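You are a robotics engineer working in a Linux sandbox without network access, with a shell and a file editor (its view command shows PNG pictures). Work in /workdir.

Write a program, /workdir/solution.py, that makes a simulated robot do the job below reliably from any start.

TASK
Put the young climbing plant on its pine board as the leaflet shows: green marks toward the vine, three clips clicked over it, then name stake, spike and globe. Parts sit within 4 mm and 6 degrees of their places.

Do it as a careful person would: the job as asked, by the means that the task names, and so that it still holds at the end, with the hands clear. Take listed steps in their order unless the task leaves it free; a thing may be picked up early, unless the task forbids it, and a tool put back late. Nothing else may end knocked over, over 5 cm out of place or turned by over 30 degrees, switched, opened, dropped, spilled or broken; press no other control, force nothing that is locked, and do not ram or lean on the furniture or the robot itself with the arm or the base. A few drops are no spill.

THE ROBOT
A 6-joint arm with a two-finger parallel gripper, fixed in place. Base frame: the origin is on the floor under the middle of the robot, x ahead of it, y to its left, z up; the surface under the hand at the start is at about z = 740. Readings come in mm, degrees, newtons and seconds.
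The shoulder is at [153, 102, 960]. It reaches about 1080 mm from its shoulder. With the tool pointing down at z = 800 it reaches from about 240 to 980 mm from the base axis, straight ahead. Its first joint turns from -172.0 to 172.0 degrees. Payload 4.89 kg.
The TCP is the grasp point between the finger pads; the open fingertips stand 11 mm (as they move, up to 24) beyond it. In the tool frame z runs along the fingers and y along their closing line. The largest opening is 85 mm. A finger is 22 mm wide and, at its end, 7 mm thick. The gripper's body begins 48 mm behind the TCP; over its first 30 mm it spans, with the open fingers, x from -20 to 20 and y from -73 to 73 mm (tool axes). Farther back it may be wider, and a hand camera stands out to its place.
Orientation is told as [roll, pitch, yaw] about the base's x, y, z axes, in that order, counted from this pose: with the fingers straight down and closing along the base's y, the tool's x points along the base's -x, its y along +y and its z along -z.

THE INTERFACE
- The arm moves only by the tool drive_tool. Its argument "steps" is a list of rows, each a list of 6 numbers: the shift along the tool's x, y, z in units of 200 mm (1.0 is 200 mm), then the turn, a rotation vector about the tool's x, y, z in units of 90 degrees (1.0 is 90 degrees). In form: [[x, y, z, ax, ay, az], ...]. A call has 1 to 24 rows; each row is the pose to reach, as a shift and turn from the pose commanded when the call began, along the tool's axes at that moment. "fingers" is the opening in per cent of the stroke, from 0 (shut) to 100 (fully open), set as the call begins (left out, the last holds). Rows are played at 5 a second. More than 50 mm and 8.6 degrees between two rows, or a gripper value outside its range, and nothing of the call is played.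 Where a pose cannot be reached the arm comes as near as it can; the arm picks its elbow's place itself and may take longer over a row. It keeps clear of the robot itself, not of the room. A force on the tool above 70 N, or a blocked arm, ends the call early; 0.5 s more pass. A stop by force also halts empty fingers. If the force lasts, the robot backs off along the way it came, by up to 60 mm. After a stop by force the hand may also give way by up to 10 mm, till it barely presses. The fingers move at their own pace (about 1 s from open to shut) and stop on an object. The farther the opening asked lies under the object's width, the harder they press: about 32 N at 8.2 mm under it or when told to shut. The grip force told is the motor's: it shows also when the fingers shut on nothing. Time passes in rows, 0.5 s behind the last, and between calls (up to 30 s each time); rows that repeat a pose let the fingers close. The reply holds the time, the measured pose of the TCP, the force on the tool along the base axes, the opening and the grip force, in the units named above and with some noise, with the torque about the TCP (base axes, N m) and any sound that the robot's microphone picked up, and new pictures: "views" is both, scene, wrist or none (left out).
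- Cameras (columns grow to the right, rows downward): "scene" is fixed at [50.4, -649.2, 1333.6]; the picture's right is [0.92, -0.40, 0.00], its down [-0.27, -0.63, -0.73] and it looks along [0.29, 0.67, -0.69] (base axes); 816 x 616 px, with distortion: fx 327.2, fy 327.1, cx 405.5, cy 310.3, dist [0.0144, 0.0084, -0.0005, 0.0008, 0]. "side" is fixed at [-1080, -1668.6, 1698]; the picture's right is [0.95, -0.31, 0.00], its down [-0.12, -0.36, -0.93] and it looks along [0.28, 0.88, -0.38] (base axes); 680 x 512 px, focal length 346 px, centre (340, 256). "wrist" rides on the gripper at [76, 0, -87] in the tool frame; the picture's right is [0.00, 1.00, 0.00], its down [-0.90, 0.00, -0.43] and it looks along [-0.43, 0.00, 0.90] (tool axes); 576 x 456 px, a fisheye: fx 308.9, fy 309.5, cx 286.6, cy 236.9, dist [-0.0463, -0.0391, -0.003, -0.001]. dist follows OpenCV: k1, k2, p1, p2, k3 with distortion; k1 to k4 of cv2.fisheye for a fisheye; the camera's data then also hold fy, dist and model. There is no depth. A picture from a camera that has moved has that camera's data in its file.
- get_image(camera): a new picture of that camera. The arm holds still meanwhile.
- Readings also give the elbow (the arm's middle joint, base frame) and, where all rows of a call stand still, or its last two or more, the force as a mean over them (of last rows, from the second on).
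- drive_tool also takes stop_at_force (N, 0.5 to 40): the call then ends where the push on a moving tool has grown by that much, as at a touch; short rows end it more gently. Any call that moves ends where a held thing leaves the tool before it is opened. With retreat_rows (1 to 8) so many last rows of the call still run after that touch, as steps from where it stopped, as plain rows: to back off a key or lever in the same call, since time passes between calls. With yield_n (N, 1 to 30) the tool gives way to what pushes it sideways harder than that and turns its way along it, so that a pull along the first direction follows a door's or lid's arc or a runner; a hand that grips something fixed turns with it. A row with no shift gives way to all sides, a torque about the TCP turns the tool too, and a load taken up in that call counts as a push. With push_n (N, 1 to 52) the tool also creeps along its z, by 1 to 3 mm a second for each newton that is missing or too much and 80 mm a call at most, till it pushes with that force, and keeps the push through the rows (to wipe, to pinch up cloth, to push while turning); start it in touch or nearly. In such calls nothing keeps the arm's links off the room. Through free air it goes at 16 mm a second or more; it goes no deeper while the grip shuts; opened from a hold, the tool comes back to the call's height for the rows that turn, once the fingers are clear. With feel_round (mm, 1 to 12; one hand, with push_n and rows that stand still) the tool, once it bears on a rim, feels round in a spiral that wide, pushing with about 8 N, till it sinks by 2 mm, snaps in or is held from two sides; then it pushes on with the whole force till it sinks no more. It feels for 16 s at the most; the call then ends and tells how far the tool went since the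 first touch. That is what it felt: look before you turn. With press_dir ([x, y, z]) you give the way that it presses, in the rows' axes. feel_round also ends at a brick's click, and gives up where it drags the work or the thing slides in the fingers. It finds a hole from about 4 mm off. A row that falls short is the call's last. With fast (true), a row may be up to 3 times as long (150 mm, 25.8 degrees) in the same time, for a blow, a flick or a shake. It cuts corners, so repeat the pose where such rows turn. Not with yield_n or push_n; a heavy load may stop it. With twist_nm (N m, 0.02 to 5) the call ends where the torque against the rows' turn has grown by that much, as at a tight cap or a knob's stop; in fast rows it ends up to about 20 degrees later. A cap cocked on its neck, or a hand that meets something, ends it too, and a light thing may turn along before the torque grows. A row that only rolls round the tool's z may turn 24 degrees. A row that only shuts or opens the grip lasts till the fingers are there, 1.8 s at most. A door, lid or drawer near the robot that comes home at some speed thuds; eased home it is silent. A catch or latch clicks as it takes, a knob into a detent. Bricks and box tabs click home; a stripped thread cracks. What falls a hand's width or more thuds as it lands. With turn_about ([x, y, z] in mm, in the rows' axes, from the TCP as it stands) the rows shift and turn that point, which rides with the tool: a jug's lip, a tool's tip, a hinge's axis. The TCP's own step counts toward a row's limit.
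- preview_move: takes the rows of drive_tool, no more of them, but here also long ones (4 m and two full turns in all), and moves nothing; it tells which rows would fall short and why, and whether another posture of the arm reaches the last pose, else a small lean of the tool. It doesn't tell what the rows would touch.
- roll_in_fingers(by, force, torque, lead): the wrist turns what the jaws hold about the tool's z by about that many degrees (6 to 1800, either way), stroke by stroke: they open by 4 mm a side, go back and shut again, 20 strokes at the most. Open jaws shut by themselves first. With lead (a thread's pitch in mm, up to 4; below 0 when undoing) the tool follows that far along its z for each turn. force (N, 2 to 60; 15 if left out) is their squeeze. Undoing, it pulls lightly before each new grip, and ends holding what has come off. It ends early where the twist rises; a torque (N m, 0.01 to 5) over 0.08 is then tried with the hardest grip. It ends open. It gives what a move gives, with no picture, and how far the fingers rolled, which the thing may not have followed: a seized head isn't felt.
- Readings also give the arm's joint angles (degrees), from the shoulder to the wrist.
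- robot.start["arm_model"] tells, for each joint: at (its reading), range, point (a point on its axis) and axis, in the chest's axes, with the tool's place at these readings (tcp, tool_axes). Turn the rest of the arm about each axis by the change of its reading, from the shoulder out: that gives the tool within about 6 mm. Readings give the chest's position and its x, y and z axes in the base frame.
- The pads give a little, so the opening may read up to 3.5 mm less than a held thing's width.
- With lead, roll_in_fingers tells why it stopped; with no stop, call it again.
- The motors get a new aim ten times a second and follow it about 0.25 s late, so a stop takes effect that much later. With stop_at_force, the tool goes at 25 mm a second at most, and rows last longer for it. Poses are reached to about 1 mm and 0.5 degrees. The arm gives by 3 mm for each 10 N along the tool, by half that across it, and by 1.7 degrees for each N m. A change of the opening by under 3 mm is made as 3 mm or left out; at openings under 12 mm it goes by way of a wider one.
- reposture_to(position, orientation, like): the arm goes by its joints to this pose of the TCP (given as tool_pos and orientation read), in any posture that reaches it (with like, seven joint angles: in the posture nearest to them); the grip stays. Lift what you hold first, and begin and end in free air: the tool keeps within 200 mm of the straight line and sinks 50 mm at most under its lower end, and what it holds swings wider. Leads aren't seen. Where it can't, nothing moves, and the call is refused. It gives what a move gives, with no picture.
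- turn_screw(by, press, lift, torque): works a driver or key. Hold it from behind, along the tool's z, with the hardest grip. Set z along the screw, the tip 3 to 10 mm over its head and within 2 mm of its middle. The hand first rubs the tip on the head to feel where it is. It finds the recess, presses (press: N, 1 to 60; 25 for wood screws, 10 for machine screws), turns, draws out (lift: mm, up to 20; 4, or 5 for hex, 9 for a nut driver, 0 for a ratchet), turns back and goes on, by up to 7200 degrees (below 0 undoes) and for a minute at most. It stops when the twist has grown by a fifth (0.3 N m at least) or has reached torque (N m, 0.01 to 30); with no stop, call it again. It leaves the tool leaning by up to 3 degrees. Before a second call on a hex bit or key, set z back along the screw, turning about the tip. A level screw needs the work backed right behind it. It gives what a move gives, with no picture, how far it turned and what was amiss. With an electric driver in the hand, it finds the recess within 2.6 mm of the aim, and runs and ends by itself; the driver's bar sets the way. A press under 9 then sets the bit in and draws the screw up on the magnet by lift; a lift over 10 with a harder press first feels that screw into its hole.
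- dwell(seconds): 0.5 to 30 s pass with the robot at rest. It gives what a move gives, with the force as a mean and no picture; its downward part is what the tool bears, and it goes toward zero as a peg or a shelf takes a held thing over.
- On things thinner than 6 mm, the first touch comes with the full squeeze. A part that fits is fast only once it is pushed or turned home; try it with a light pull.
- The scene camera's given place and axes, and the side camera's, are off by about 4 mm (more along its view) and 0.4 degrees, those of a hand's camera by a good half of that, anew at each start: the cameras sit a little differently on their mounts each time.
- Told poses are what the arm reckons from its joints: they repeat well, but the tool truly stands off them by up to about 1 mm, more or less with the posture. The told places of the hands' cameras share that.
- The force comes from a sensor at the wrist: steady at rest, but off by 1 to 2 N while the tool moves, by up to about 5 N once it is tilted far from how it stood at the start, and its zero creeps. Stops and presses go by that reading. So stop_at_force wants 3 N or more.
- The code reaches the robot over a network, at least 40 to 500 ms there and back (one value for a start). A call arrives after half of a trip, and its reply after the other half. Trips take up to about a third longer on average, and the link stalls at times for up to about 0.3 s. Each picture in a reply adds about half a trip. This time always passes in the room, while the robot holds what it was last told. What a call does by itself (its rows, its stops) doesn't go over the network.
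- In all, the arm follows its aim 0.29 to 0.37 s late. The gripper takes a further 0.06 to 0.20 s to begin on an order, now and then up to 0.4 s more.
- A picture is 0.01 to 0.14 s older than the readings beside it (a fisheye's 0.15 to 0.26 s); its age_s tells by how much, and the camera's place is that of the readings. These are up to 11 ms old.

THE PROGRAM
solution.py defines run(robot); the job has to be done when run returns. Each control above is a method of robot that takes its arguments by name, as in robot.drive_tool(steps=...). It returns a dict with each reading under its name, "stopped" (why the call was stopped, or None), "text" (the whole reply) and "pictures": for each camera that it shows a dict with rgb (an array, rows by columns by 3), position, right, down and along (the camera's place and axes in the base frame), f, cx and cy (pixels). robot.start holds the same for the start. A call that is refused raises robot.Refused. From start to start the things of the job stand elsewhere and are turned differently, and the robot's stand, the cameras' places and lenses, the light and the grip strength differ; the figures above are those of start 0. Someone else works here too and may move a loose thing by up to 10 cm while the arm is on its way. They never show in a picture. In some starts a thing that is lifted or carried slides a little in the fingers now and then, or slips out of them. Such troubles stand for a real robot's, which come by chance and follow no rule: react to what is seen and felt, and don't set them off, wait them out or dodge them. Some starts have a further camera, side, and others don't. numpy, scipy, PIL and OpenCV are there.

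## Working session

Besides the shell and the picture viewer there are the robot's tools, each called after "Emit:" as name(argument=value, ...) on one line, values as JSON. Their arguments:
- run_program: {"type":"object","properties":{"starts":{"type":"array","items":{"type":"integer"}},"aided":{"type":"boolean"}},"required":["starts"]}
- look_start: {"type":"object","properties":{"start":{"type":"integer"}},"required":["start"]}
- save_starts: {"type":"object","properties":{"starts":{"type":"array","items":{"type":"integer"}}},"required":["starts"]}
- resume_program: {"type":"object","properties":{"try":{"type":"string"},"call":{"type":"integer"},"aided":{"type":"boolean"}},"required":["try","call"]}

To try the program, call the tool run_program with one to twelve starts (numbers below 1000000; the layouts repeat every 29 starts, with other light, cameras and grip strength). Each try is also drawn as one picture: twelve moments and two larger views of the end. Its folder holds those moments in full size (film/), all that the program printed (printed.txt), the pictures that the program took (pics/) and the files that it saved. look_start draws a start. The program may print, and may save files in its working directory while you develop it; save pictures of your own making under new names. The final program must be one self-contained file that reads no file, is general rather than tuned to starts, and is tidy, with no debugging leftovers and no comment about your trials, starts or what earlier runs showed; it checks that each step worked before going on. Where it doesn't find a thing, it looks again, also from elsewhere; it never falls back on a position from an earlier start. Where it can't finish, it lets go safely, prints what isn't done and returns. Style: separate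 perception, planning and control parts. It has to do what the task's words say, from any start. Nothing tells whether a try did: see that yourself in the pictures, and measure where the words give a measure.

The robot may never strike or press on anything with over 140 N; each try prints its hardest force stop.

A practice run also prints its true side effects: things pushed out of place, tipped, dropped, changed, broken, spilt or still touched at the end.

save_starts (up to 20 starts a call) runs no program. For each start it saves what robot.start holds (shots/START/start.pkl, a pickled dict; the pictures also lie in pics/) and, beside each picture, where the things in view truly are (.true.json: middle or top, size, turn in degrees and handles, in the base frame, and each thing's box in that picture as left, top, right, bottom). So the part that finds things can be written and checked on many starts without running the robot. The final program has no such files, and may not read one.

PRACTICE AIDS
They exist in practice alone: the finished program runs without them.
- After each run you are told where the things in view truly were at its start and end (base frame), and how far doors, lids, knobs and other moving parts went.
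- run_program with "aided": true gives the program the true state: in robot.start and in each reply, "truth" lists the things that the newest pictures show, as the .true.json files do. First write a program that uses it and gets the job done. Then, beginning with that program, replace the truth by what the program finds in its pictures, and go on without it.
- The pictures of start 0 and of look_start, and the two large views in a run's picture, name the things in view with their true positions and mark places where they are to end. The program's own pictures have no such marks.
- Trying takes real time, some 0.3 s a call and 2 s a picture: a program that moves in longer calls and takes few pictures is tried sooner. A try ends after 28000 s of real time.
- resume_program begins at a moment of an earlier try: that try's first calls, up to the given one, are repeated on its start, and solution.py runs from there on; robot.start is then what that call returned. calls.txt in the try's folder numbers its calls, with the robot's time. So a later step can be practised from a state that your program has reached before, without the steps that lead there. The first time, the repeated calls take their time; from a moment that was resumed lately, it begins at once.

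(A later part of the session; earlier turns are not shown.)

Emit:
run_program(starts=[1003,1004,1005,1006,1007,1008,1009,1010,1011,1012,1013,1014], aided=false)

```text
start 1003: the program ran to its end; ended at 882 s after 361 calls; force stops 0; side effects: none; picture: runs/088_start1003/film.png
truly, at the start (base frame, mm): filled nursery pot middle [456.0, 501.0, 811.0], turned -43.0 degrees; notched pine board middle [197.0, 533.0, 767.0], turned 47.0 degrees; young climbing plant middle [270.0, 668.0, 918.0], turned -43.0 degrees; white name stake middle [617.0, 161.0, 797.0], turned -43.0 degrees; clay watering spike middle [590.0, 411.0, 788.0], turned 123.0 degrees; blue watering globe middle [723.0, 190.0, 797.0], turned 47.0 degrees; green vine clip middle [267.0, 539.0, 756.0], turned -121.0 degrees; green vine clip middle [308.0, 532.0, 756.0], turned 44.0 degrees; green vine clip middle [594.0, 76.0, 753.0], turned 138.0 degrees
truly, at the end (base frame, mm): filled nursery pot middle [455.0, 501.0, 811.0], turned 62.0 degrees; notched pine board middle [429.0, 515.0, 979.0], turned 62.0 degrees; young climbing plant middle [462.0, 497.0, 980.0], turned 63.0 degrees; white name stake middle [616.0, 161.0, 797.0], turned -43.0 degrees; clay watering spike middle [590.0, 411.0, 788.0], turned 123.0 degrees; blue watering globe middle [723.0, 190.0, 797.0], turned 47.0 degrees; green vine clip middle [440.0, 509.0, 924.0], turned 62.0 degrees; green vine clip middle [440.0, 509.0, 994.0], turned 62.0 degrees; green vine clip middle [447.0, 503.0, 1022.0], turned 72.0 degrees
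clip 3: the clip 3 is not in its place
clip 3: could not find the clip 3
clip 3: could not find the clip 3
clip 3: could not find the clip 3
clip 3: could not find the clip 3
Not done: clip 3, stake, spike, globe

start 1004: the program ran to its end; ended at 754 s after 397 calls; force stops 0; side effects: none; picture: runs/088_start1004/film.png
truly, at the start (base frame, mm): filled nursery pot middle [510.0, -614.0, 811.0], turned 9.0 degrees; notched pine board middle [320.0, -350.0, 767.0], turned 0.0 degrees; young climbing plant middle [468.0, -310.0, 918.0], turned -90.0 degrees; white name stake middle [338.0, -910.0, 797.0], turned -90.0 degrees; clay watering spike middle [430.0, -761.0, 788.0], turned -34.0 degrees; blue watering globe middle [534.0, -828.0, 797.0], turned -37.0 degrees; green vine clip middle [385.0, -438.0, 756.0], turned -89.0 degrees; green vine clip middle [278.0, -685.0, 756.0], turned 112.0 degrees; green vine clip middle [377.0, -708.0, 756.0], turned 142.0 degrees
truly, at the end (base frame, mm): filled nursery pot middle [511.0, -612.0, 811.0], turned -54.0 degrees; notched pine board middle [535.0, -595.0, 979.0], turned -54.0 degrees; young climbing plant middle [504.0, -618.0, 980.0], turned -53.0 degrees; white name stake middle [457.0, -594.0, 868.0], turned -54.0 degrees; clay watering spike middle [516.0, -667.0, 843.0], turned 23.0 degrees; blue watering globe middle [516.0, -667.0, 892.0], turned 9.0 degrees; green vine clip middle [524.0, -603.0, 994.0], turned -54.0 degrees; green vine clip middle [524.0, -603.0, 1064.0], turned -54.0 degrees; green vine clip middle [524.0, -602.0, 924.0], turned -54.0 degrees
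truly, parts that move: mailer right front ear turns from 90 (shut) to 0 (open) degrees: -0 at the start, -0 to -0 on the way, -0 at the end; mailer front wall turns from 90 (shut) to 0 (open) degrees: 0 at the start, 0 to 0 on the way, 0 at the end; mailer right inner wall turns from 90 (shut) to 0 (open) degrees: 0 at the start, 0 to 0 on the way, 0 at the end; mailer right outer wall turns from 90 (shut) to 0 (open) degrees: -0 at the start, -0 to -0 on the way, -0 at the end; mailer left front ear turns from 90 (shut) to 0 (open) degrees: -0 at the start, -0 to -0 on the way, -0 at the end; mailer left outer wall turns from 90 (shut) to 0 (open) degrees: -0 at the start, -0 to -0 on the way, -0 at the end; mailer left inner wall turns from 90 (shut) to 0 (open) degrees: 0 at the start, 0 to 0 on the way, 0 at the end

start 1005: the program ran to its end; ended at 1053 s after 477 calls; force stops 0; side effects: none; picture: runs/088_start1005/film.png
truly, at the start (base frame, mm): filled nursery pot middle [774.0, -58.0, 811.0], turned -149.0 degrees; notched pine board middle [446.0, 9.0, 767.0], turned 44.0 degrees; young climbing plant middle [524.0, 141.0, 918.0], turned -46.0 degrees; white name stake middle [851.0, -379.0, 797.0], turned -46.0 degrees; clay watering spike middle [777.0, -235.0, 788.0], turned -34.0 degrees; blue watering globe middle [966.0, -230.0, 797.0], turned 145.0 degrees; green vine clip middle [837.0, -470.0, 754.0], turned -117.0 degrees; green vine clip middle [695.0, -205.0, 756.0], turned 21.0 degrees; green vine clip middle [617.0, -206.0, 756.0], turned 85.0 degrees; staking kit board middle [672.0, -65.0, 761.0], turned -46.0 degrees
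truly, at the end (base frame, mm): filled nursery pot middle [774.0, -56.0, 811.0], turned -3.0 degrees; notched pine board middle [776.0, -27.0, 979.0], turned -3.0 degrees; young climbing plant middle [773.0, -64.0, 980.0], turned -2.0 degrees; white name stake middle [725.0, -86.0, 868.0], turned -3.0 degrees; clay watering spike middle [820.0, -87.0, 843.0], turned 66.0 degrees; blue watering globe middle [821.0, -86.0, 892.0], turned -148.0 degrees; green vine clip middle [775.0, -40.0, 1064.0], turned -3.0 degrees; green vine clip middle [775.0, -40.0, 924.0], turned -3.0 degrees; green vine clip middle [775.0, -40.0, 994.0], turned -3.0 degrees
clip 3: the clip 3 is not in its place

start 1006: the program ran to its end; ended at 832 s after 359 calls; force stops 0; side effects: none; picture: runs/088_start1006/film.png
truly, at the start (base frame, mm): filled nursery pot middle [767.0, -95.0, 811.0], turned -45.0 degrees; notched pine board middle [509.0, -57.0, 767.0], turned 45.0 degrees; young climbing plant middle [586.0, 76.0, 918.0], turned -45.0 degrees; white name stake middle [918.0, -440.0, 797.0], turned -45.0 degrees; clay watering spike middle [663.0, -238.0, 788.0], turned -90.0 degrees; blue watering globe middle [985.0, -275.0, 797.0], turned -91.0 degrees; green vine clip middle [814.0, -246.0, 756.0], turned -68.0 degrees; green vine clip middle [830.0, -182.0, 756.0], turned -64.0 degrees; green vine clip middle [810.0, -378.0, 756.0], turned 106.0 degrees; staking kit board middle [735.0, -127.0, 761.0], turned -45.0 degrees
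truly, at the end (base frame, mm): filled nursery pot middle [769.0, -96.0, 811.0], turned -4.0 degrees; notched pine board middle [770.0, -67.0, 979.0], turned -4.0 degrees; young climbing plant middle [768.0, -104.0, 980.0], turned -3.0 degrees; white name stake middle [720.0, -126.0, 868.0], turned -3.0 degrees; clay watering spike middle [814.0, -127.0, 843.0], turned 22.0 degrees; blue watering globe middle [815.0, -127.0, 892.0], turned -25.0 degrees; green vine clip middle [769.0, -80.0, 994.0], turned -4.0 degrees; green vine clip middle [769.0, -80.0, 924.0], turned -4.0 degrees; green vine clip middle [769.0, -80.0, 1064.0], turned -4.0 degrees
truly, parts that move: mailer right front ear turns from 90 (shut) to 0 (open) degrees: -0 at the start, -0 to -0 on the way, -0 at the end; mailer front wall turns from 90 (shut) to 0 (open) degrees: 0 at the start, 0 to 0 on the way, 0 at the end; mailer left front ear turns from 90 (shut) to 0 (open) degrees: -0 at the start, -0 to -0 on the way, -0 at the end

start 1007: the program ran to its end; ended at 733 s after 382 calls; force stops 0; side effects: none; picture: runs/088_start1007/film.png
truly, at the start (base frame, mm): filled nursery pot middle [828.0, -85.0, 811.0], turned -45.0 degrees; notched pine board middle [570.0, -45.0, 767.0], turned 45.0 degrees; young climbing plant middle [647.0, 88.0, 918.0], turned -45.0 degrees; white name stake middle [977.0, -430.0, 797.0], turned -45.0 degrees; clay watering spike middle [919.0, -228.0, 788.0], turned 32.0 degrees; blue watering globe middle [1004.0, -341.0, 797.0], turned 119.0 degrees; green vine clip middle [956.0, -123.0, 756.0], turned -144.0 degrees; green vine clip middle [932.0, -457.0, 756.0], turned -17.0 degrees; green vine clip middle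 [845.0, -243.0, 756.0], turned 144.0 degrees; staking kit board middle [796.0, -117.0, 761.0], turned -45.0 degrees
truly, at the end (base frame, mm): filled nursery pot middle [828.0, -87.0, 811.0], turned -11.0 degrees; notched pine board middle [834.0, -58.0, 979.0], turned -11.0 degrees; young climbing plant middle [827.0, -95.0, 980.0], turned -10.0 degrees; white name stake middle [776.0, -111.0, 868.0], turned -11.0 degrees; clay watering spike middle [870.0, -123.0, 843.0], turned 76.0 degrees; blue watering globe middle [870.0, -123.0, 892.0], turned -152.0 degrees; green vine clip middle [832.0, -70.0, 924.0], turned -11.0 degrees; green vine clip middle [832.0, -71.0, 1064.0], turned -11.0 degrees; green vine clip middle [832.0, -70.0, 994.0], turned -11.0 degrees

start 1008: the program ran to its end; ended at 799 s after 393 calls; force stops 0; side effects: none; picture: runs/088_start1008/film.png
truly, at the start (base frame, mm): filled nursery pot middle [600.0, -107.0, 811.0], turned 32.0 degrees; notched pine board middle [420.0, 141.0, 767.0], turned 1.0 degrees; young climbing plant middle [568.0, 184.0, 918.0], turned -89.0 degrees; white name stake middle [448.0, -418.0, 797.0], turned -89.0 degrees; clay watering spike middle [562.0, -284.0, 788.0], turned -175.0 degrees; blue watering globe middle [605.0, -418.0, 797.0], turned -125.0 degrees; green vine clip middle [666.0, -308.0, 756.0], turned -126.0 degrees; green vine clip middle [414.0, -162.0, 756.0], turned 98.0 degrees; green vine clip middle [478.0, -378.0, 756.0], turned -64.0 degrees; staking kit board middle [534.0, -67.0, 761.0], turned -89.0 degrees; staking leaflet middle [876.0, -248.0, 873.0], turned -78.0 degrees
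truly, at the end (base frame, mm): filled nursery pot middle [633.0, -108.0, 811.0], turned -11.0 degrees; notched pine board middle [638.0, -79.0, 979.0], turned -11.0 degrees; young climbing plant middle [630.0, -116.0, 980.0], turned -11.0 degrees; white name stake middle [580.0, -131.0, 868.0], turned -11.0 degrees; clay watering spike middle [674.0, -145.0, 843.0], turned -54.0 degrees; blue watering globe middle [675.0, -144.0, 892.0], turned -23.0 degrees; green vine clip middle [636.0, -91.0, 924.0], turned -11.0 degrees; green vine clip middle [636.0, -91.0, 994.0], turned -11.0 degrees; green vine clip middle [636.0, -91.0, 1064.0], turned -11.0 degrees

start 1009: the program ran to its end; ended at 661 s after 309 calls; force stops 0; side effects: none; picture: runs/088_start1009/film.png
truly, at the start (base frame, mm): filled nursery pot middle [732.0, 11.0, 811.0], turned -45.0 degrees; notched pine board middle [474.0, 49.0, 767.0], turned 45.0 degrees; young climbing plant middle [550.0, 182.0, 918.0], turned -45.0 degrees; white name stake middle [882.0, -334.0, 797.0], turned -45.0 degrees; clay watering spike middle [804.0, -83.0, 788.0], turned -58.0 degrees; blue watering globe middle [1016.0, -268.0, 797.0], turned -52.0 degrees; green vine clip middle [831.0, -234.0, 756.0], turned -68.0 degrees; green vine clip middle [630.0, -123.0, 756.0], turned -66.0 degrees; green vine clip middle [801.0, -316.0, 756.0], turned -116.0 degrees
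truly, at the end (base frame, mm): filled nursery pot middle [732.0, 11.0, 811.0], turned 9.0 degrees; notched pine board middle [727.0, 40.0, 979.0], turned 9.0 degrees; young climbing plant middle [734.0, 3.0, 980.0], turned 10.0 degrees; white name stake middle [690.0, -29.0, 868.0], turned 9.0 degrees; clay watering spike middle [783.0, -9.0, 843.0], turned -63.0 degrees; blue watering globe middle [784.0, -8.0, 892.0], turned 42.0 degrees; green vine clip middle [729.0, 28.0, 994.0], turned 9.0 degrees; green vine clip middle [729.0, 28.0, 924.0], turned 9.0 degrees; green vine clip middle [729.0, 28.0, 1064.0], turned 9.0 degrees
truly, parts that move: mailer left front ear turns from 90 (shut) to 0 (open) degrees: -0 at the start, -0 to -0 on the way, -0 at the end; mailer front wall turns from 90 (shut) to 0 (open) degrees: 0 at the start, 0 to 0 on the way, 0 at the end; mailer left inner wall turns from 90 (shut) to 0 (open) degrees: 0 at the start, 0 to 0 on the way, 0 at the end; mailer left outer wall turns from 90 (shut) to 0 (open) degrees: -0 at the start, -0 to -0 on the way, -0 at the end; mailer right front ear turns from 90 (shut) to 0 (open) degrees: -0 at the start, -0 to -0 on the way, -0 at the end; mailer right outer wall turns from 90 (shut) to 0 (open) degrees: -0 at the start, -0 to -0 on the way, -0 at the end; mailer right inner wall turns from 90 (shut) to 0 (open) degrees: 0 at the start, 0 to 0 on the way, 0 at the end

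start 1010: the program ran to its end; ended at 807 s after 355 calls; force stops 0; side effects: none; picture: runs/088_start1010/film.png
truly, at the start (base frame, mm): filled nursery pot middle [714.0, -43.0, 811.0], turned 140.0 degrees; notched pine board middle [433.0, -6.0, 767.0], turned 47.0 degrees; young climbing plant middle [506.0, 129.0, 918.0], turned -43.0 degrees; white name stake middle [852.0, -378.0, 797.0], turned -43.0 degrees; clay watering spike middle [782.0, -402.0, 788.0], turned -88.0 degrees; blue watering globe middle [862.0, -225.0, 797.0], turned -31.0 degrees; green vine clip middle [803.0, -141.0, 756.0], turned 19.0 degrees; green vine clip middle [876.0, -433.0, 756.0], turned 174.0 degrees; green vine clip middle [648.0, -268.0, 756.0], turned -67.0 degrees; staking kit board middle [661.0, -70.0, 761.0], turned -43.0 degrees
truly, at the end (base frame, mm): filled nursery pot middle [710.0, -41.0, 811.0], turned 26.0 degrees; notched pine board middle [697.0, -14.0, 979.0], turned 26.0 degrees; young climbing plant middle [713.0, -48.0, 980.0], turned 27.0 degrees; white name stake middle [683.0, -92.0, 868.0], turned 26.0 degrees; clay watering spike middle [765.0, -45.0, 843.0], turned 57.0 degrees; blue watering globe middle [764.0, -45.0, 892.0], turned 66.0 degrees; green vine clip middle [703.0, -26.0, 924.0], turned 26.0 degrees; green vine clip middle [703.0, -26.0, 1064.0], turned 26.0 degrees; green vine clip middle [703.0, -26.0, 994.0], turned 26.0 degrees
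truly, parts that move: mailer right front ear turns from 90 (shut) to 0 (open) degrees: -0 at the start, -0 to -0 on the way, -0 at the end; mailer front wall turns from 90 (shut) to 0 (open) degrees: 0 at the start, 0 to 0 on the way, 0 at the end; mailer left front ear turns from 90 (shut) to 0 (open) degrees: -0 at the start, -0 to -0 on the way, -0 at the end

start 1011: the program ran to its end; ended at 932 s after 393 calls; force stops 0; side effects: none; picture: runs/088_start1011/film.png
truly, at the start (base frame, mm): filled nursery pot middle [746.0, -59.0, 811.0], turned -17.0 degrees; notched pine board middle [459.0, 8.0, 767.0], turned 44.0 degrees; young climbing plant middle [538.0, 139.0, 918.0], turned -46.0 degrees; white name stake middle [859.0, -384.0, 797.0], turned -46.0 degrees; clay watering spike middle [595.0, -185.0, 788.0], turned 149.0 degrees; blue watering globe middle [971.0, -240.0, 797.0], turned -70.0 degrees; green vine clip middle [638.0, -230.0, 756.0], turned 37.0 degrees; green vine clip middle [864.0, -453.0, 756.0], turned -126.0 degrees; green vine clip middle [930.0, -177.0, 756.0], turned 92.0 degrees; staking kit board middle [683.0, -67.0, 761.0], turned -46.0 degrees
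truly, at the end (base frame, mm): filled nursery pot middle [749.0, -60.0, 811.0], turned -2.0 degrees; notched pine board middle [750.0, -31.0, 979.0], turned -2.0 degrees; young climbing plant middle [749.0, -69.0, 980.0], turned -1.0 degrees; white name stake middle [701.0, -92.0, 868.0], turned -1.0 degrees; clay watering spike middle [795.0, -90.0, 843.0], turned -79.0 degrees; blue watering globe middle [796.0, -90.0, 892.0], turned -2.0 degrees; green vine clip middle [749.0, -44.0, 994.0], turned -2.0 degrees; green vine clip middle [749.0, -44.0, 1064.0], turned -2.0 degrees; green vine clip middle [749.0, -44.0, 924.0], turned -2.0 degrees
truly, parts that move: mailer right inner wall turns from 90 (shut) to 0 (open) degrees: 0 at the start, 0 to 0 on the way, 0 at the end; mailer right front ear turns from 90 (shut) to 0 (open) degrees: -0 at the start, -0 to -0 on the way, -0 at the end; mailer right outer wall turns from 90 (shut) to 0 (open) degrees: -0 at the start, -0 to -0 on the way, -0 at the end; mailer front wall turns from 90 (shut) to 0 (open) degrees: 0 at the start, 0 to 0 on the way, 0 at the end; mailer left front ear turns from 90 (shut) to 0 (open) degrees: -0 at the start, -0 to -0 on the way, -0 at the end; mailer left inner wall turns from 90 (shut) to 0 (open) degrees: 0 at the start, 0 to 0 on the way, 0 at the end; mailer left outer wall turns from 90 (shut) to 0 (open) degrees: -0 at the start, -0 to -0 on the way, -0 at the end
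board: it slipped out of the fingers

start 1012: the program ran to its end; ended at 765 s after 367 calls; force stops 0; side effects: none; picture: runs/088_start1012/film.png
truly, at the start (base frame, mm): filled nursery pot middle [583.0, -202.0, 811.0], turned 138.0 degrees; notched pine board middle [415.0, 42.0, 767.0], turned 2.0 degrees; young climbing plant middle [561.0, 87.0, 918.0], turned -88.0 degrees; white name stake middle [452.0, -517.0, 797.0], turned -88.0 degrees; clay watering spike middle [572.0, -396.0, 788.0], turned 4.0 degrees; blue watering globe middle [527.0, -568.0, 797.0], turned 133.0 degrees; green vine clip middle [446.0, -422.0, 756.0], turned -81.0 degrees; green vine clip middle [490.0, -368.0, 756.0], turned 27.0 degrees; green vine clip middle [407.0, -547.0, 756.0], turned -168.0 degrees; staking kit board middle [532.0, -164.0, 761.0], turned -88.0 degrees
truly, at the end (base frame, mm): filled nursery pot middle [616.0, -206.0, 811.0], turned -23.0 degrees; notched pine board middle [628.0, -179.0, 979.0], turned -23.0 degrees; young climbing plant middle [613.0, -214.0, 980.0], turned -23.0 degrees; white name stake middle [560.0, -218.0, 868.0], turned 157.0 degrees; clay watering spike middle [649.0, -250.0, 843.0], turned 115.0 degrees; blue watering globe middle [650.0, -250.0, 892.0], turned -121.0 degrees; green vine clip middle [623.0, -191.0, 994.0], turned -23.0 degrees; green vine clip middle [623.0, -191.0, 924.0], turned -23.0 degrees; green vine clip middle [623.0, -191.0, 1064.0], turned -23.0 degrees
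truly, parts that move: mailer right front ear turns from 90 (shut) to 0 (open) degrees: -0 at the start, -0 to -0 on the way, -0 at the end; mailer right inner wall turns from 90 (shut) to 0 (open) degrees: 0 at the start, 0 to 0 on the way, 0 at the end; mailer right outer wall turns from 90 (shut) to 0 (open) degrees: -0 at the start, -0 to -0 on the way, -0 at the end; mailer front wall turns from 90 (shut) to 0 (open) degrees: 0 at the start, 0 to 0 on the way, 0 at the end; mailer left front ear turns from 90 (shut) to 0 (open) degrees: -0 at the start, -0 to -0 on the way, -0 at the end; mailer left inner wall turns from 90 (shut) to 0 (open) degrees: 0 at the start, 0 to 0 on the way, 0 at the end; mailer left outer wall turns from 90 (shut) to 0 (open) degrees: -0 at the start, -0 to -0 on the way, -0 at the end

start 1013: the program ran to its end; ended at 850 s after 401 calls; force stops 0; side effects: none; picture: runs/088_start1013/film.png
truly, at the start (base frame, mm): filled nursery pot middle [760.0, 1.0, 811.0], turned -127.0 degrees; notched pine board middle [496.0, 23.0, 767.0], turned 45.0 degrees; young climbing plant middle [572.0, 157.0, 918.0], turned -45.0 degrees; white name stake middle [907.0, -358.0, 797.0], turned -45.0 degrees; clay watering spike middle [908.0, -110.0, 788.0], turned -72.0 degrees; blue watering globe middle [897.0, -227.0, 797.0], turned 168.0 degrees; green vine clip middle [793.0, -256.0, 756.0], turned -103.0 degrees; green vine clip middle [601.0, -155.0, 755.0], turned -72.0 degrees; green vine clip middle [794.0, -156.0, 756.0], turned -48.0 degrees
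truly, at the end (base frame, mm): filled nursery pot middle [759.0, 3.0, 811.0], turned 4.0 degrees; notched pine board middle [757.0, 33.0, 979.0], turned 4.0 degrees; young climbing plant middle [759.0, -4.0, 980.0], turned 5.0 degrees; white name stake middle [715.0, -33.0, 868.0], turned 4.0 degrees; clay watering spike middle [809.0, -21.0, 843.0], turned -11.0 degrees; blue watering globe middle [809.0, -20.0, 892.0], turned -88.0 degrees; green vine clip middle [758.0, 20.0, 924.0], turned 4.0 degrees; green vine clip middle [758.0, 20.0, 1064.0], turned 4.0 degrees; green vine clip middle [758.0, 20.0, 994.0], turned 4.0 degrees
clip 1: could not pick up the clip 1

start 1014: the program ran to its end; ended at 849 s after 379 calls; force stops 0; side effects: none; picture: runs/088_start1014/film.png
truly, at the start (base frame, mm): filled nursery pot middle [595.0, 246.0, 811.0], turned 28.0 degrees; notched pine board middle [332.0, 262.0, 767.0], turned 45.0 degrees; young climbing plant middle [409.0, 395.0, 918.0], turned -45.0 degrees; white name stake middle [741.0, -122.0, 797.0], turned -45.0 degrees; clay watering spike middle [671.0, -4.0, 788.0], turned 36.0 degrees; blue watering globe middle [862.0, -11.0, 797.0], turned 81.0 degrees; green vine clip middle [794.0, -136.0, 756.0], turned -164.0 degrees; green vine clip middle [752.0, 120.0, 756.0], turned -105.0 degrees; green vine clip middle [624.0, 79.0, 756.0], turned 58.0 degrees; staking kit board middle [559.0, 191.0, 761.0], turned -45.0 degrees
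truly, at the end (base frame, mm): filled nursery pot middle [591.0, 248.0, 811.0], turned 24.0 degrees; notched pine board middle [579.0, 275.0, 979.0], turned 23.0 degrees; young climbing plant middle [594.0, 240.0, 980.0], turned 24.0 degrees; white name stake middle [561.0, 198.0, 868.0], turned 24.0 degrees; clay watering spike middle [645.0, 242.0, 843.0], turned 162.0 degrees; blue watering globe middle [645.0, 243.0, 892.0], turned -170.0 degrees; green vine clip middle [584.0, 263.0, 1064.0], turned 23.0 degrees; green vine clip middle [584.0, 263.0, 994.0], turned 23.0 degrees; green vine clip middle [584.0, 263.0, 924.0], turned 23.0 degrees
```

View /workdir/runs/088_start1003/film.png

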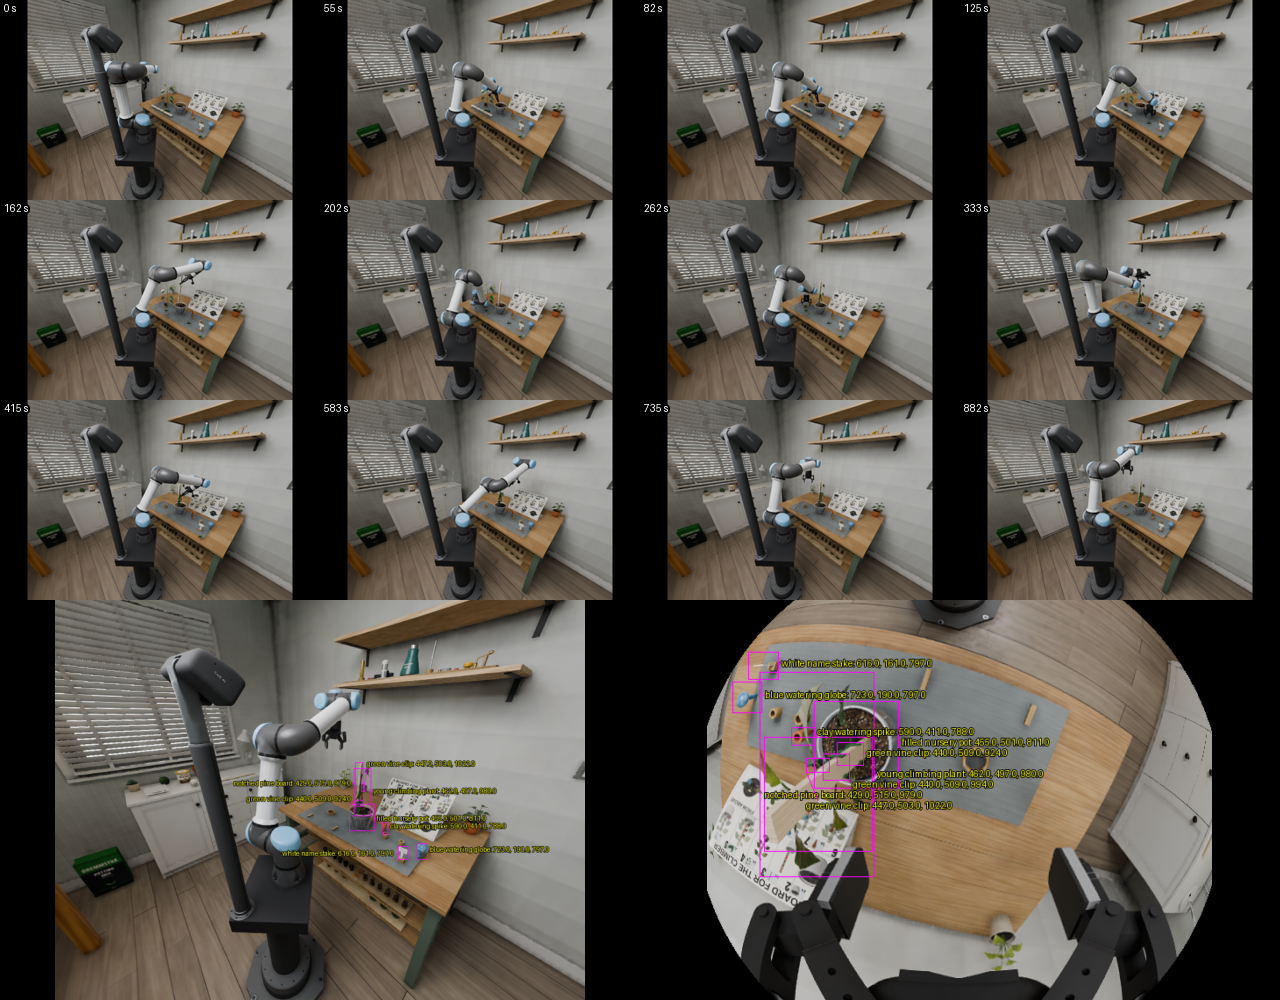

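```bash
cd /workdir; sed -n 1,340p src/50_plans.py; ls runs/088_start1003/pics | wc -l
```

```text
# ======================================================================================
# Planning: grasps, ways into the pot, and viewpoints
# ======================================================================================

CAMERA_PLACE, CAMERA_AIM = np.array([76.0, 0.0, -87.0]), unit([-0.43, 0.0, 0.903])


class Grasp:
    """The tool's pose in a part's frame, the openings that go with it, and where the approach begins.

    The fingertips end `over` beyond the point; with a `dip` they press that far on, onto the bench under a thin part.
    """

    def __init__(self, point, over, axes, width, spread, shut=0.0, approach=62, give=2.5, dip=0.0):
        self.pose = Pose(point, axes).backed(Hand.tip_at(width) - over)
        self.width, self.spread, self.shut, self.give, self.dip = width, spread, shut, give, dip
        self.standoff = self.pose.backed(approach) if np.isscalar(approach) else self.pose.shifted(approach)


def board_grasp(side, level, lean, over):
    """The board by its edges from the front or the back, or by its faces from a side."""
    width = 12.0 if side % 180 else 29.9
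    return Grasp((0, 0, level), over, tool_axes(side, lean), width, width + 20)


def fallen_plant_grasps():
    """The plant by its stem or by a bare stretch of its vine, from every side on which its leaves leave room."""
    for lean, roll in itertools.product((70, 90, 55), (180, 0)):
        yield Grasp((22, 0, 66.5), 5.2, tool_axes(0, lean, roll), 6.0, 24)
    vine = spaced(VINE, 4.0)
    ways = (45, 6, 0), (70, 6, 0), (70, 6, 180), (90, 6, 180), (90, 6, 0), (45, -3, 0), (90, 1.5, 0), (90, 1.5, 180)
    for (lean, over, roll), level, side in itertools.product(ways, (124, 198, 256), range(0, 360, 15)):
        grasp = Grasp((36.3, 0, level), over, tool_axes(side, lean, roll), 5.6, 24)
        points = np.vstack([FOLIAGE.points, vine[np.abs(vine[:, 2] - level) > 25]])
        if min(Hand.at(grasp.spread).distance(grasp.pose.backed(by).local(points)).min() for by in (0, 20, 40, 60)) > 5:
            yield grasp


def stake_grasp(yaw, lean):
    """The stake by the edges of its plate."""
    width = 46 * math.cos(math.radians(yaw))
    return Grasp((0, 0, 77), 7, tool_axes(yaw, lean), width, 59, width - 6)


def flat_stake_grasp(level, lean, roll=0):
    """The lying stake by the edges of its plate or its post, with the corners of the pads down on the bench."""
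    width, axes = 46.0 if level > 60 else 12.0, tool_axes(0, lean, roll)
    return Grasp((1, 0, level) - 11 * np.sign(axes[0, 0]) * axes[:, 0], 0, axes, width, width + 8, width - 6, dip=1.5)


def tab_grasp(lean, roll=0.0):
    """The clip by its tab, the pads as deep as the bench and the clip's shoulders allow."""
    sine, cosine = math.sin(math.radians(abs(lean))), math.cos(math.radians(lean))
    height = max(-5.7 + 11 * sine, -3.0)
    if lean > 0:
        back = min(11 * cosine, (7 - height) * cosine / sine)
    else:
        back = 11 * cosine + 12.7 * sine / cosine
    return Grasp((-7.8 - back, 0, height), 0, tool_axes(0, lean, roll), 12.0, 26)


def span_grasp(one, other, lean, roll, short=3.0):
    """The clip between two opposite points of its outline; leaning, the pads' lower corners reach `short` past them."""
    one, other = np.append(one, 0.0), np.append(other, 0.0)
    yaw, width = bearing(other - one) - 90, flat(other - one)
    ahead = np.sign(lean) * (11 * math.cos(math.radians(lean)) - short) * heading(yaw)
    height = max(-5.0 + 11 * math.sin(math.radians(abs(lean))), -2.5)
    point = (one + other) / 2 + ahead + height * Z
    return Grasp(point, 0, tool_axes(yaw, lean, roll), width, width + 12, 25, give=width - 29)


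GRASPS = {
    "board": ([Grasp((0, 0, level), 9.5, tool_axes(0, 45), 29.9, 50, approach=approach)
               for level in (170, 185) for approach in (62, (-55, 0, 0))]
              + [board_grasp(side, level, lean, over) for lean, over in ((45, 6), (45, -4.5), (70, 0.5), (90, 4))
                 for level in (175, 250, 120) for side in (0, 180, 90, -90)]),
    "plant": [Grasp((22, 0, 66.5), 5.2, tool_axes(0, lean), 6.0, 24, approach=approach)
              for approach in ((-60, 0, 40), (-38, 0, 30)) for lean in (45, 38, 30)],
    "clip": [tab_grasp(lean) for lean in (45, 38, 52, 30)],
    "stake": ([stake_grasp(yaw, lean) for yaw in (0, 10, -10) for lean in (55, 45, 65)]
              + [flat_stake_grasp(72, lean) for lean in (75, 45, 65, 55)]),
    "spike": [Grasp((0, 0, 72), over, tool_axes(0, lean), 29.4, 48, 24) for over in (7, 4) for lean in (45, 35)],
    "globe": [Grasp((0, 0, 72), 10, tool_axes(0, lean), 47.6, 66, 43) for lean in (62, 70, 52)],
}
CLIP_DIAGONALS = [((x, -side * y), (21, side * 16.6)) for x, y in ((-2.5, 16.6), (-21, 6)) for side in (1, -1)]
CLIP_LEANS = (0, 20, -20, 40, -40, 52, -52)
STAKE_HOLDS = ((72, 75), (76, 105), (50, 75), (53, 105), (72, 55), (76, 125),
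               (53, 125), (76, 142), (72, 40), (30, 105), (30, 130))
ROLLS = (0, 180)
# Grasps that only serve to move a part to a place where it can be taken properly, the surest first.
SHIFTING_GRASPS = {
    "plant": list(fallen_plant_grasps()),
    "clip": ([span_grasp((5, -16.6), (5, 16.6), lean, roll) for lean in CLIP_LEANS for roll in ROLLS]
             + [tab_grasp(lean, roll) for lean in (0, 20, -20, 35, 50) for roll in ROLLS]
             + [span_grasp(*ends, lean, roll) for lean in CLIP_LEANS for ends in CLIP_DIAGONALS for roll in ROLLS]
             + [span_grasp(*ends, lean, roll, 5.5) for lean in (52, -52) for ends in CLIP_DIAGONALS[2:] for roll in ROLLS]),
    "stake": ([flat_stake_grasp(level, lean, roll) for level, lean in STAKE_HOLDS for roll in ROLLS]
              + [Grasp((0, -13, 74), 6, tool_axes(90, lean, roll), 2.0, 24, give=1.2)
                 for lean in (73, 50, 95, 30, 115) for roll in ROLLS]),
    "spike": [Grasp((0, 0, 67), 7, tool_axes(0, lean, roll), 29.4, 48, 24)
              for lean in (45, 70, 20, 95, 0, 120) for roll in ROLLS],
    "globe": [Grasp((0, 0, 72), 10, tool_axes(0, lean, roll), 47.6, 66, 43)
              for lean in (62, 35, 85, 10, 110, 135) for roll in ROLLS],
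}
# Where a small part can be pinched as a last resort: a point, the closing line's heading and rise, and the width.
PINCH_SITES = {
    "clip": ([((-14, 0, 2.5), 90, 0, 12.0), ((4, 0, 2.5), 90, 0, 33.2), ((-14, 0, 0), 0, 90, 14.0)]
             + [site for side in (1, -1) for site in (((15, side * 15, 2.5), 90, 0, 3.3),
                                                      ((7, side * 13.5, 2.5), 0, 0, 28.0), ((2, side * 13, 0), 0, 90, 14.0))]
             + [((*np.add(one, other) / 2, 2.5), bearing(np.subtract(other, one)), 0, flat(np.subtract(other, one)))
                for one, other in CLIP_DIAGONALS]),
    "stake": [((0, 0, 74), 90, 0, 46.0), ((0, 0, 48), 90, 0, 12.0), ((0, 0, 81), 0, 0, 2.0),
              ((0, 16, 74), 0, 0, 2.0), ((0, -16, 74), 0, 0, 2.0)],
    "spike": [((0, 0, 65), 90, 0, 29.4), ((0, 0, 42), 90, 0, 20.5)],
    "globe": [((0, 0, 72), 90, rise, 47.6) for rise in (0, 25, 45)],
}


@functools.cache
def last_resort_grasps(kind):
    """Pinches with the tips or the corners of the pads, from every side on which the part itself leaves room."""
    grasps = []
    for (side, over), (point, yaw, rise, width) in itertools.product(((0, 5), (7, 4), (-7, 4)), PINCH_SITES.get(kind, [])):
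        for lean, roll in itertools.product(range(0, 360, 20), (0, 180)):
            axes = rot_z(yaw - 90) @ rot_x(rise) @ tool_axes(0, lean, roll)
            grasp = Grasp(point + side * axes[:, 0], over, axes, width, width + 7, max(width - 4.6, 0), 45, give=4.0)
            if all(Hand.at(opening).distance(grasp.pose.backed(by).local(BLOBS[kind].points)).min() > gap
                   for opening, by, gap in ((width + 3, 0, 0.5), (grasp.spread, 0, 1.5), (grasp.spread, 20, 1.5))):
                grasps.append(grasp)
    return grasps


# Poses that count as the same: round parts turned at will, a clip upside down, the stake reversed or tipped in its holder.
STANCES = {name: [Pose(R=rot_z(spin)) for spin in range(0, 360, 15)] for name in ROUND}
STANCES["clip"] = [Pose(), Pose(R=rot_x(180))]
STANCES["stake"] = [Pose((0, 0, 12), rot_x(bank) @ rot_z(turn)) @ Pose((0, 0, -12))
                    for turn in (0, 180) for bank in (0, -6, 6)]


def at(x, y, z, pitch=0.0):
    return Pose((x, y, z), rot_y(pitch))


def slanted(x, y, yaw):
    """A clip's pose beside its seat, from where the tip of its left arm is on the board."""
    return Pose((x - CLIP_HOME, y, 0), rot_z(yaw)) @ Pose((-21, 13.3, 0))


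class Entry:
    """A part's way to its seat, as poses in the seat's frame, and the hand's way out.

    The fingers open by `slack` to let go; `nudges` are the shifts with which the opening is felt for; `home` are the
    heights over the seat that count as seated.
    """

    def __init__(self, outside, inside, slack, nudges, retreat=None, home=(-3, 3.5)):
        self.outside, self.inside, self.slack, self.nudges = outside, inside, slack, nudges
        self.retreat, self.home = retreat, home

    def way_out(self, tool, seat):
        return tool.backed(62) if self.retreat is None else tool.shifted(seat.R @ self.retreat)


AROUND = np.array([(0, 0, 0), (1, 0, 0), (-1, 0, 0), (0, 1, 0), (0, -1, 0), (2, 0, 0), (-2, 0, 0)])
ENTRIES = {
    "board": Entry([at(0, 0, 125), at(0, 0, 88)], [at(0, 0, 70), at(0, 0, -4)], 20, 1.1 * AROUND),
    "plant": Entry([at(-50, 0, 85), at(-2, 0, 58)], [at(-1, 0, 15), at(0, 0, -3)], 14, 2.5 * AROUND),
    "clip": Entry([slanted(-48, -13.3, 0), slanted(-20, -13.3, 0)],
                  [slanted(*step) for step in ((-12, -15.5, 12), (-3.2, -15.5, 12), (-3.2, -11.5, 12), (-3.2, -11.5, 6),
                                               (-3.2, -11.8, 0), (0, -13.3, 0), (6.7, -13.3, 0), (10, -13.3, 0))],
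                  14, (0 * Z, 0.9 * Z), (-45, 0, 0)),
    "stake": Entry([at(-35, 0, 62), at(0, 0, 59), at(0, 0, 40)],
                   [at(0, 0, 26), at(-1.6, 0, 12, -1.6), at(-1.6, 0, -4, -2.0)], 7, 2.0 * AROUND),
    "spike": Entry([at(-35, 0, 82), at(0, 0, 79), at(0, 0, 60)],
                   [at(0, 0, 40), at(0, 0, 13)], 8.6, 3.5 * AROUND, home=(-3, 17)),
    "globe": Entry([at(-45, 0, 73), at(-25, 0, 46, -12), at(0, 0, 43, -12)],
                   [at(1, 0, 30, -10), at(0, 0, 24), at(0, 0, -4)], 8.4, 3.0 * AROUND),
}
STOWING = Entry([at(0, 0, 70), at(0, 0, 42)], [at(0, 0, 20), at(0, 0, -8)], 12, 2.5 * AROUND, home=(-8, 10))
# Where a part stands in its holder on the mat.
STANDS = {"plant": (31, 251, 2), "spike": (40, -190, 4), "globe": (40, -291, 4)}


class Pinch:
    """The tool's pose, in a clip's frame, in which the fingers span the clip's tab and the board's back."""

    def __init__(self, offset, axes, width, standoff):
        self.pose, self.width = Pose(np.add(offset, (-21, 0, 0)), tool_axes(*axes)), width
        self.spread, self.standoff = width + 10, self.pose.backed(standoff)


PINCHES = {"clip 1": Pinch((30.2, 7.2, 6.3), (-124, 56.5, -33.5), 52.2, 80),
           "clip 2": Pinch((29.3, 7.8, 0.8), (-116, 91, 22), 53.4, 55),
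           "clip 3": Pinch((30.2, 2.9, 3.2), (-127.5, 73, -26), 53.8, 80)}


def pinch_pose(name, poses):
    """The tool's pose for squeezing a clip that sits loosely in its notch."""
    seat = seat_of(name, poses)
    tab = seat.local(poses[name]((-21, 0, 0))) + (21, 0, 0)
    return seat @ Pose(np.clip(tab, (-4, -1, -2), (0, 1, 1))) @ PINCHES[name].pose


def pinch_standoffs(planner, name, poses):
    """The poses within the arm's reach from which a clip's pinch can be begun, the farthest first."""
    pinch, seat = PINCHES[name], seat_of(name, poses)
    standoffs = [seat @ pose for pose in (pinch.standoff, pinch.pose.backed(42), pinch.pose.backed(32))]
    return [pose for pose in standoffs if planner.room(pose, pinch.spread, PARTS, plenty=1) > -3]


def finished(pot):
    """The poses of all parts once the job is done."""
    poses = {"pot": pot}
    for name in PARTS[1:]:
        poses[name] = seat_of(name, poses)
    return poses


def entry_room(planner, name, seat, grasp):
    """The arm's room while it seats a part; the hand's place among the potted parts is known to be free."""
    entry = ENTRIES[kind_of(name)]
    tools = [seat @ pose @ grasp.pose for pose in entry.outside + entry.inside[-1:]]
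    tools.append(entry.way_out(tools[-1], seat))
    return min(planner.room(tool, grasp.width + entry.slack, PARTS, plenty=25) for tool in tools)


def assembly_room(planner, pot, names=PARTS[1:]):
    """The arm's least room while it puts in the named parts, for a pose of the pot."""
    poses = finished(pot)
    built = planner.supposing(**{name: BLOBS[name].placed(poses[name]) for name in PARTS[:3]})
    least = math.inf
    for name in names:
        least = min(least, entry_room(built, name, poses[name], GRASPS[kind_of(name)][0]))
        if name in PINCHES:
            pinch = PINCHES[name]
            least = min([least] + [built.room(poses[name] @ pose, pinch.spread, PARTS, plenty=25)
                                   for pose in (pinch.pose, pinch.standoff)])
        if least < 0:
            break
    return least


def stays_in_reach(planner, pot, leeway):
    """Whether the whole job can be reached with room to spare, and still when the pot has turned a little either way."""
    needs = ((0, 2 * leeway), (leeway, 0), (-leeway, 0))
    return all(assembly_room(planner, pot @ Pose(R=rot_z(turn))) > room for turn, room in needs)


def best_pot_yaw(planner, pot):
    """The heading of the pot that lies deepest within those at which the whole job can be reached, and its merit."""
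    yaws = bearing(pot.p) + np.arange(56, 132, 3.0)
    rooms = np.clip([assembly_room(planner, Pose.upright(*pot.p, yaw)) for yaw in yaws], -10, 25)
    merit = np.convolve(np.pad(rooms, 3, constant_values=-10), np.array([1, 2, 3, 4, 3, 2, 1]) / 16, "valid")
    best = np.argmax(merit - np.abs(wrap(yaws - pot.yaw)) / 50)
    return float(yaws[best]), float(min(merit[best], rooms[best]))


def best_pot_pose(planner, pot, potted):
    """A pose of the pot at which the whole job can be reached, shifted from the present one only where need be."""
    planner = planner.supposing(**dict.fromkeys(potted))
    others = [thing for name, thing in planner.things.items() if name != "pot"]
    inward = heading(bearing(pot.p)) * np.sign(730 - flat(pot.p))
    best = (-math.inf, pot)
    for shift in [0 * Z] + [reach * rot_z(swing) @ inward for reach in (35, 70, 105) for swing in (0, 45, -45)]:
        way = [BLOBS["pot"].placed(pot.shifted(share * shift)).points for share in (0.5, 1)]
        on_mat = np.all(np.abs(planner.mat.local(pot.p + shift)[:2]) < np.subtract(MAT_HALF, 55))
        if not shift.any() or on_mat and min(thing.distance(np.vstack(way)).min() for thing in others) > 6:
            yaw, merit = best_pot_yaw(planner, pot.shifted(shift))
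            best = max(best, (merit, Pose.upright(*pot.p + shift, yaw)), key=lambda option: option[0])
            if merit > (5 if shift.any() else 8):
                break
    return best[1]


RIM_SPREAD = 28.0
ROOMY = 6.0
LIFTS = (30.0, 45.0, 60.0, 75.0)


def rim_strokes(planner, pot, goal, potted, lean, wanted):
    """Tool poses that move the pot by its rim toward a goal for as long as they have the wanted room, with their least."""
    shift, turn = pot.gap_to(goal)
    count = max(2, math.ceil(turn / 4), math.ceil(shift / 6))
    stations = [pot.toward(goal, k / count) for k in range(count + 1)]
    tips = 112 + 11 * abs(math.sin(math.radians(lean)))
    for side, first in itertools.product((90, -90), range(0, 360, 15)):
        grasp = Pose(R=rot_z(first)) @ Pose((75, 0, tips), tool_axes(side, lean)).backed(24)
        stroke, least, roll = [], math.inf, None
        for k in range(count + 1):
            tool = stations[k] @ grasp
            q = planner.kin.joints(tool)
            if q is None or roll is not None and abs(q[5] - roll) > 30:
                break
            if k % 3 == 0 or k == count:
                carried = ["pot", *potted] if k else ["pot"]
                room = min(planner.room(pose, RIM_SPREAD, carried) for pose in (tool, tool.backed(55)))
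                if room < wanted:
                    break
                least = min(least, room)
            stroke, roll = stroke + [tool], q[5]
        if len(stroke) > 1:
            yield stroke, least


def rim_stroke(planner, pot, goal, potted):
    """The longest stroke toward a goal, with the hand upright or else leaning out from under the leaves; None if none."""
    for leans, wanted in (((0,), 20), ((40, -40), 6)):
        strokes = [stroke for lean in leans for stroke in rim_strokes(planner, pot, goal, potted, lean, wanted)]
        if strokes:
            return max(strokes, key=lambda option: (len(option[0]), option[1]))[0]
    return None


def upward_of(name, part):
    """The way in which a part comes out of what it stands in."""
    return part.R[:, 2] if name in ("stake", "plant") and part.tilt < 30 else Z


def pick_room(planner, name, part, grasp, ignore=()):
    """The room while the hand closes in on a part and lifts it; the fingertips may come close to the bench."""
    tool, others = part @ grasp.pose, planner.supposing(**{name: None})
    if tool.R[2, 2] > 0.1 or grasp.dip and part.R[2, 0] > -0.9:
        return -math.inf
    if any(others.room(tool.backed(grasp.dip), opening, ignore, plenty=1) < 0.2 for opening in (grasp.width, grasp.spread)):
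        return -math.inf
    way = [part @ grasp.standoff, tool, tool.shifted(LIFTS[0] * upward_of(name, part))]
    camera = tool(Hand.at(grasp.spread).camera.corners)[:, 2].min() - MAT_TOP
    return min(camera, others.room_along(way, grasp.spread, ["floor", *ignore], enough=1.0))


def lift_of(planner, tool, upward, opening):
    """The pose over a grasp in which the loaded hand has most room."""
    poses = [tool.shifted(height * upward) for height in LIFTS]
    rooms = [planner.room(pose, opening, plenty=45) for pose in poses]
    passable = np.minimum.accumulate(rooms) > min(rooms[0], 3) - 1
    return poses[int(np.argmax(np.where(passable, rooms, -math.inf)))]


232
```

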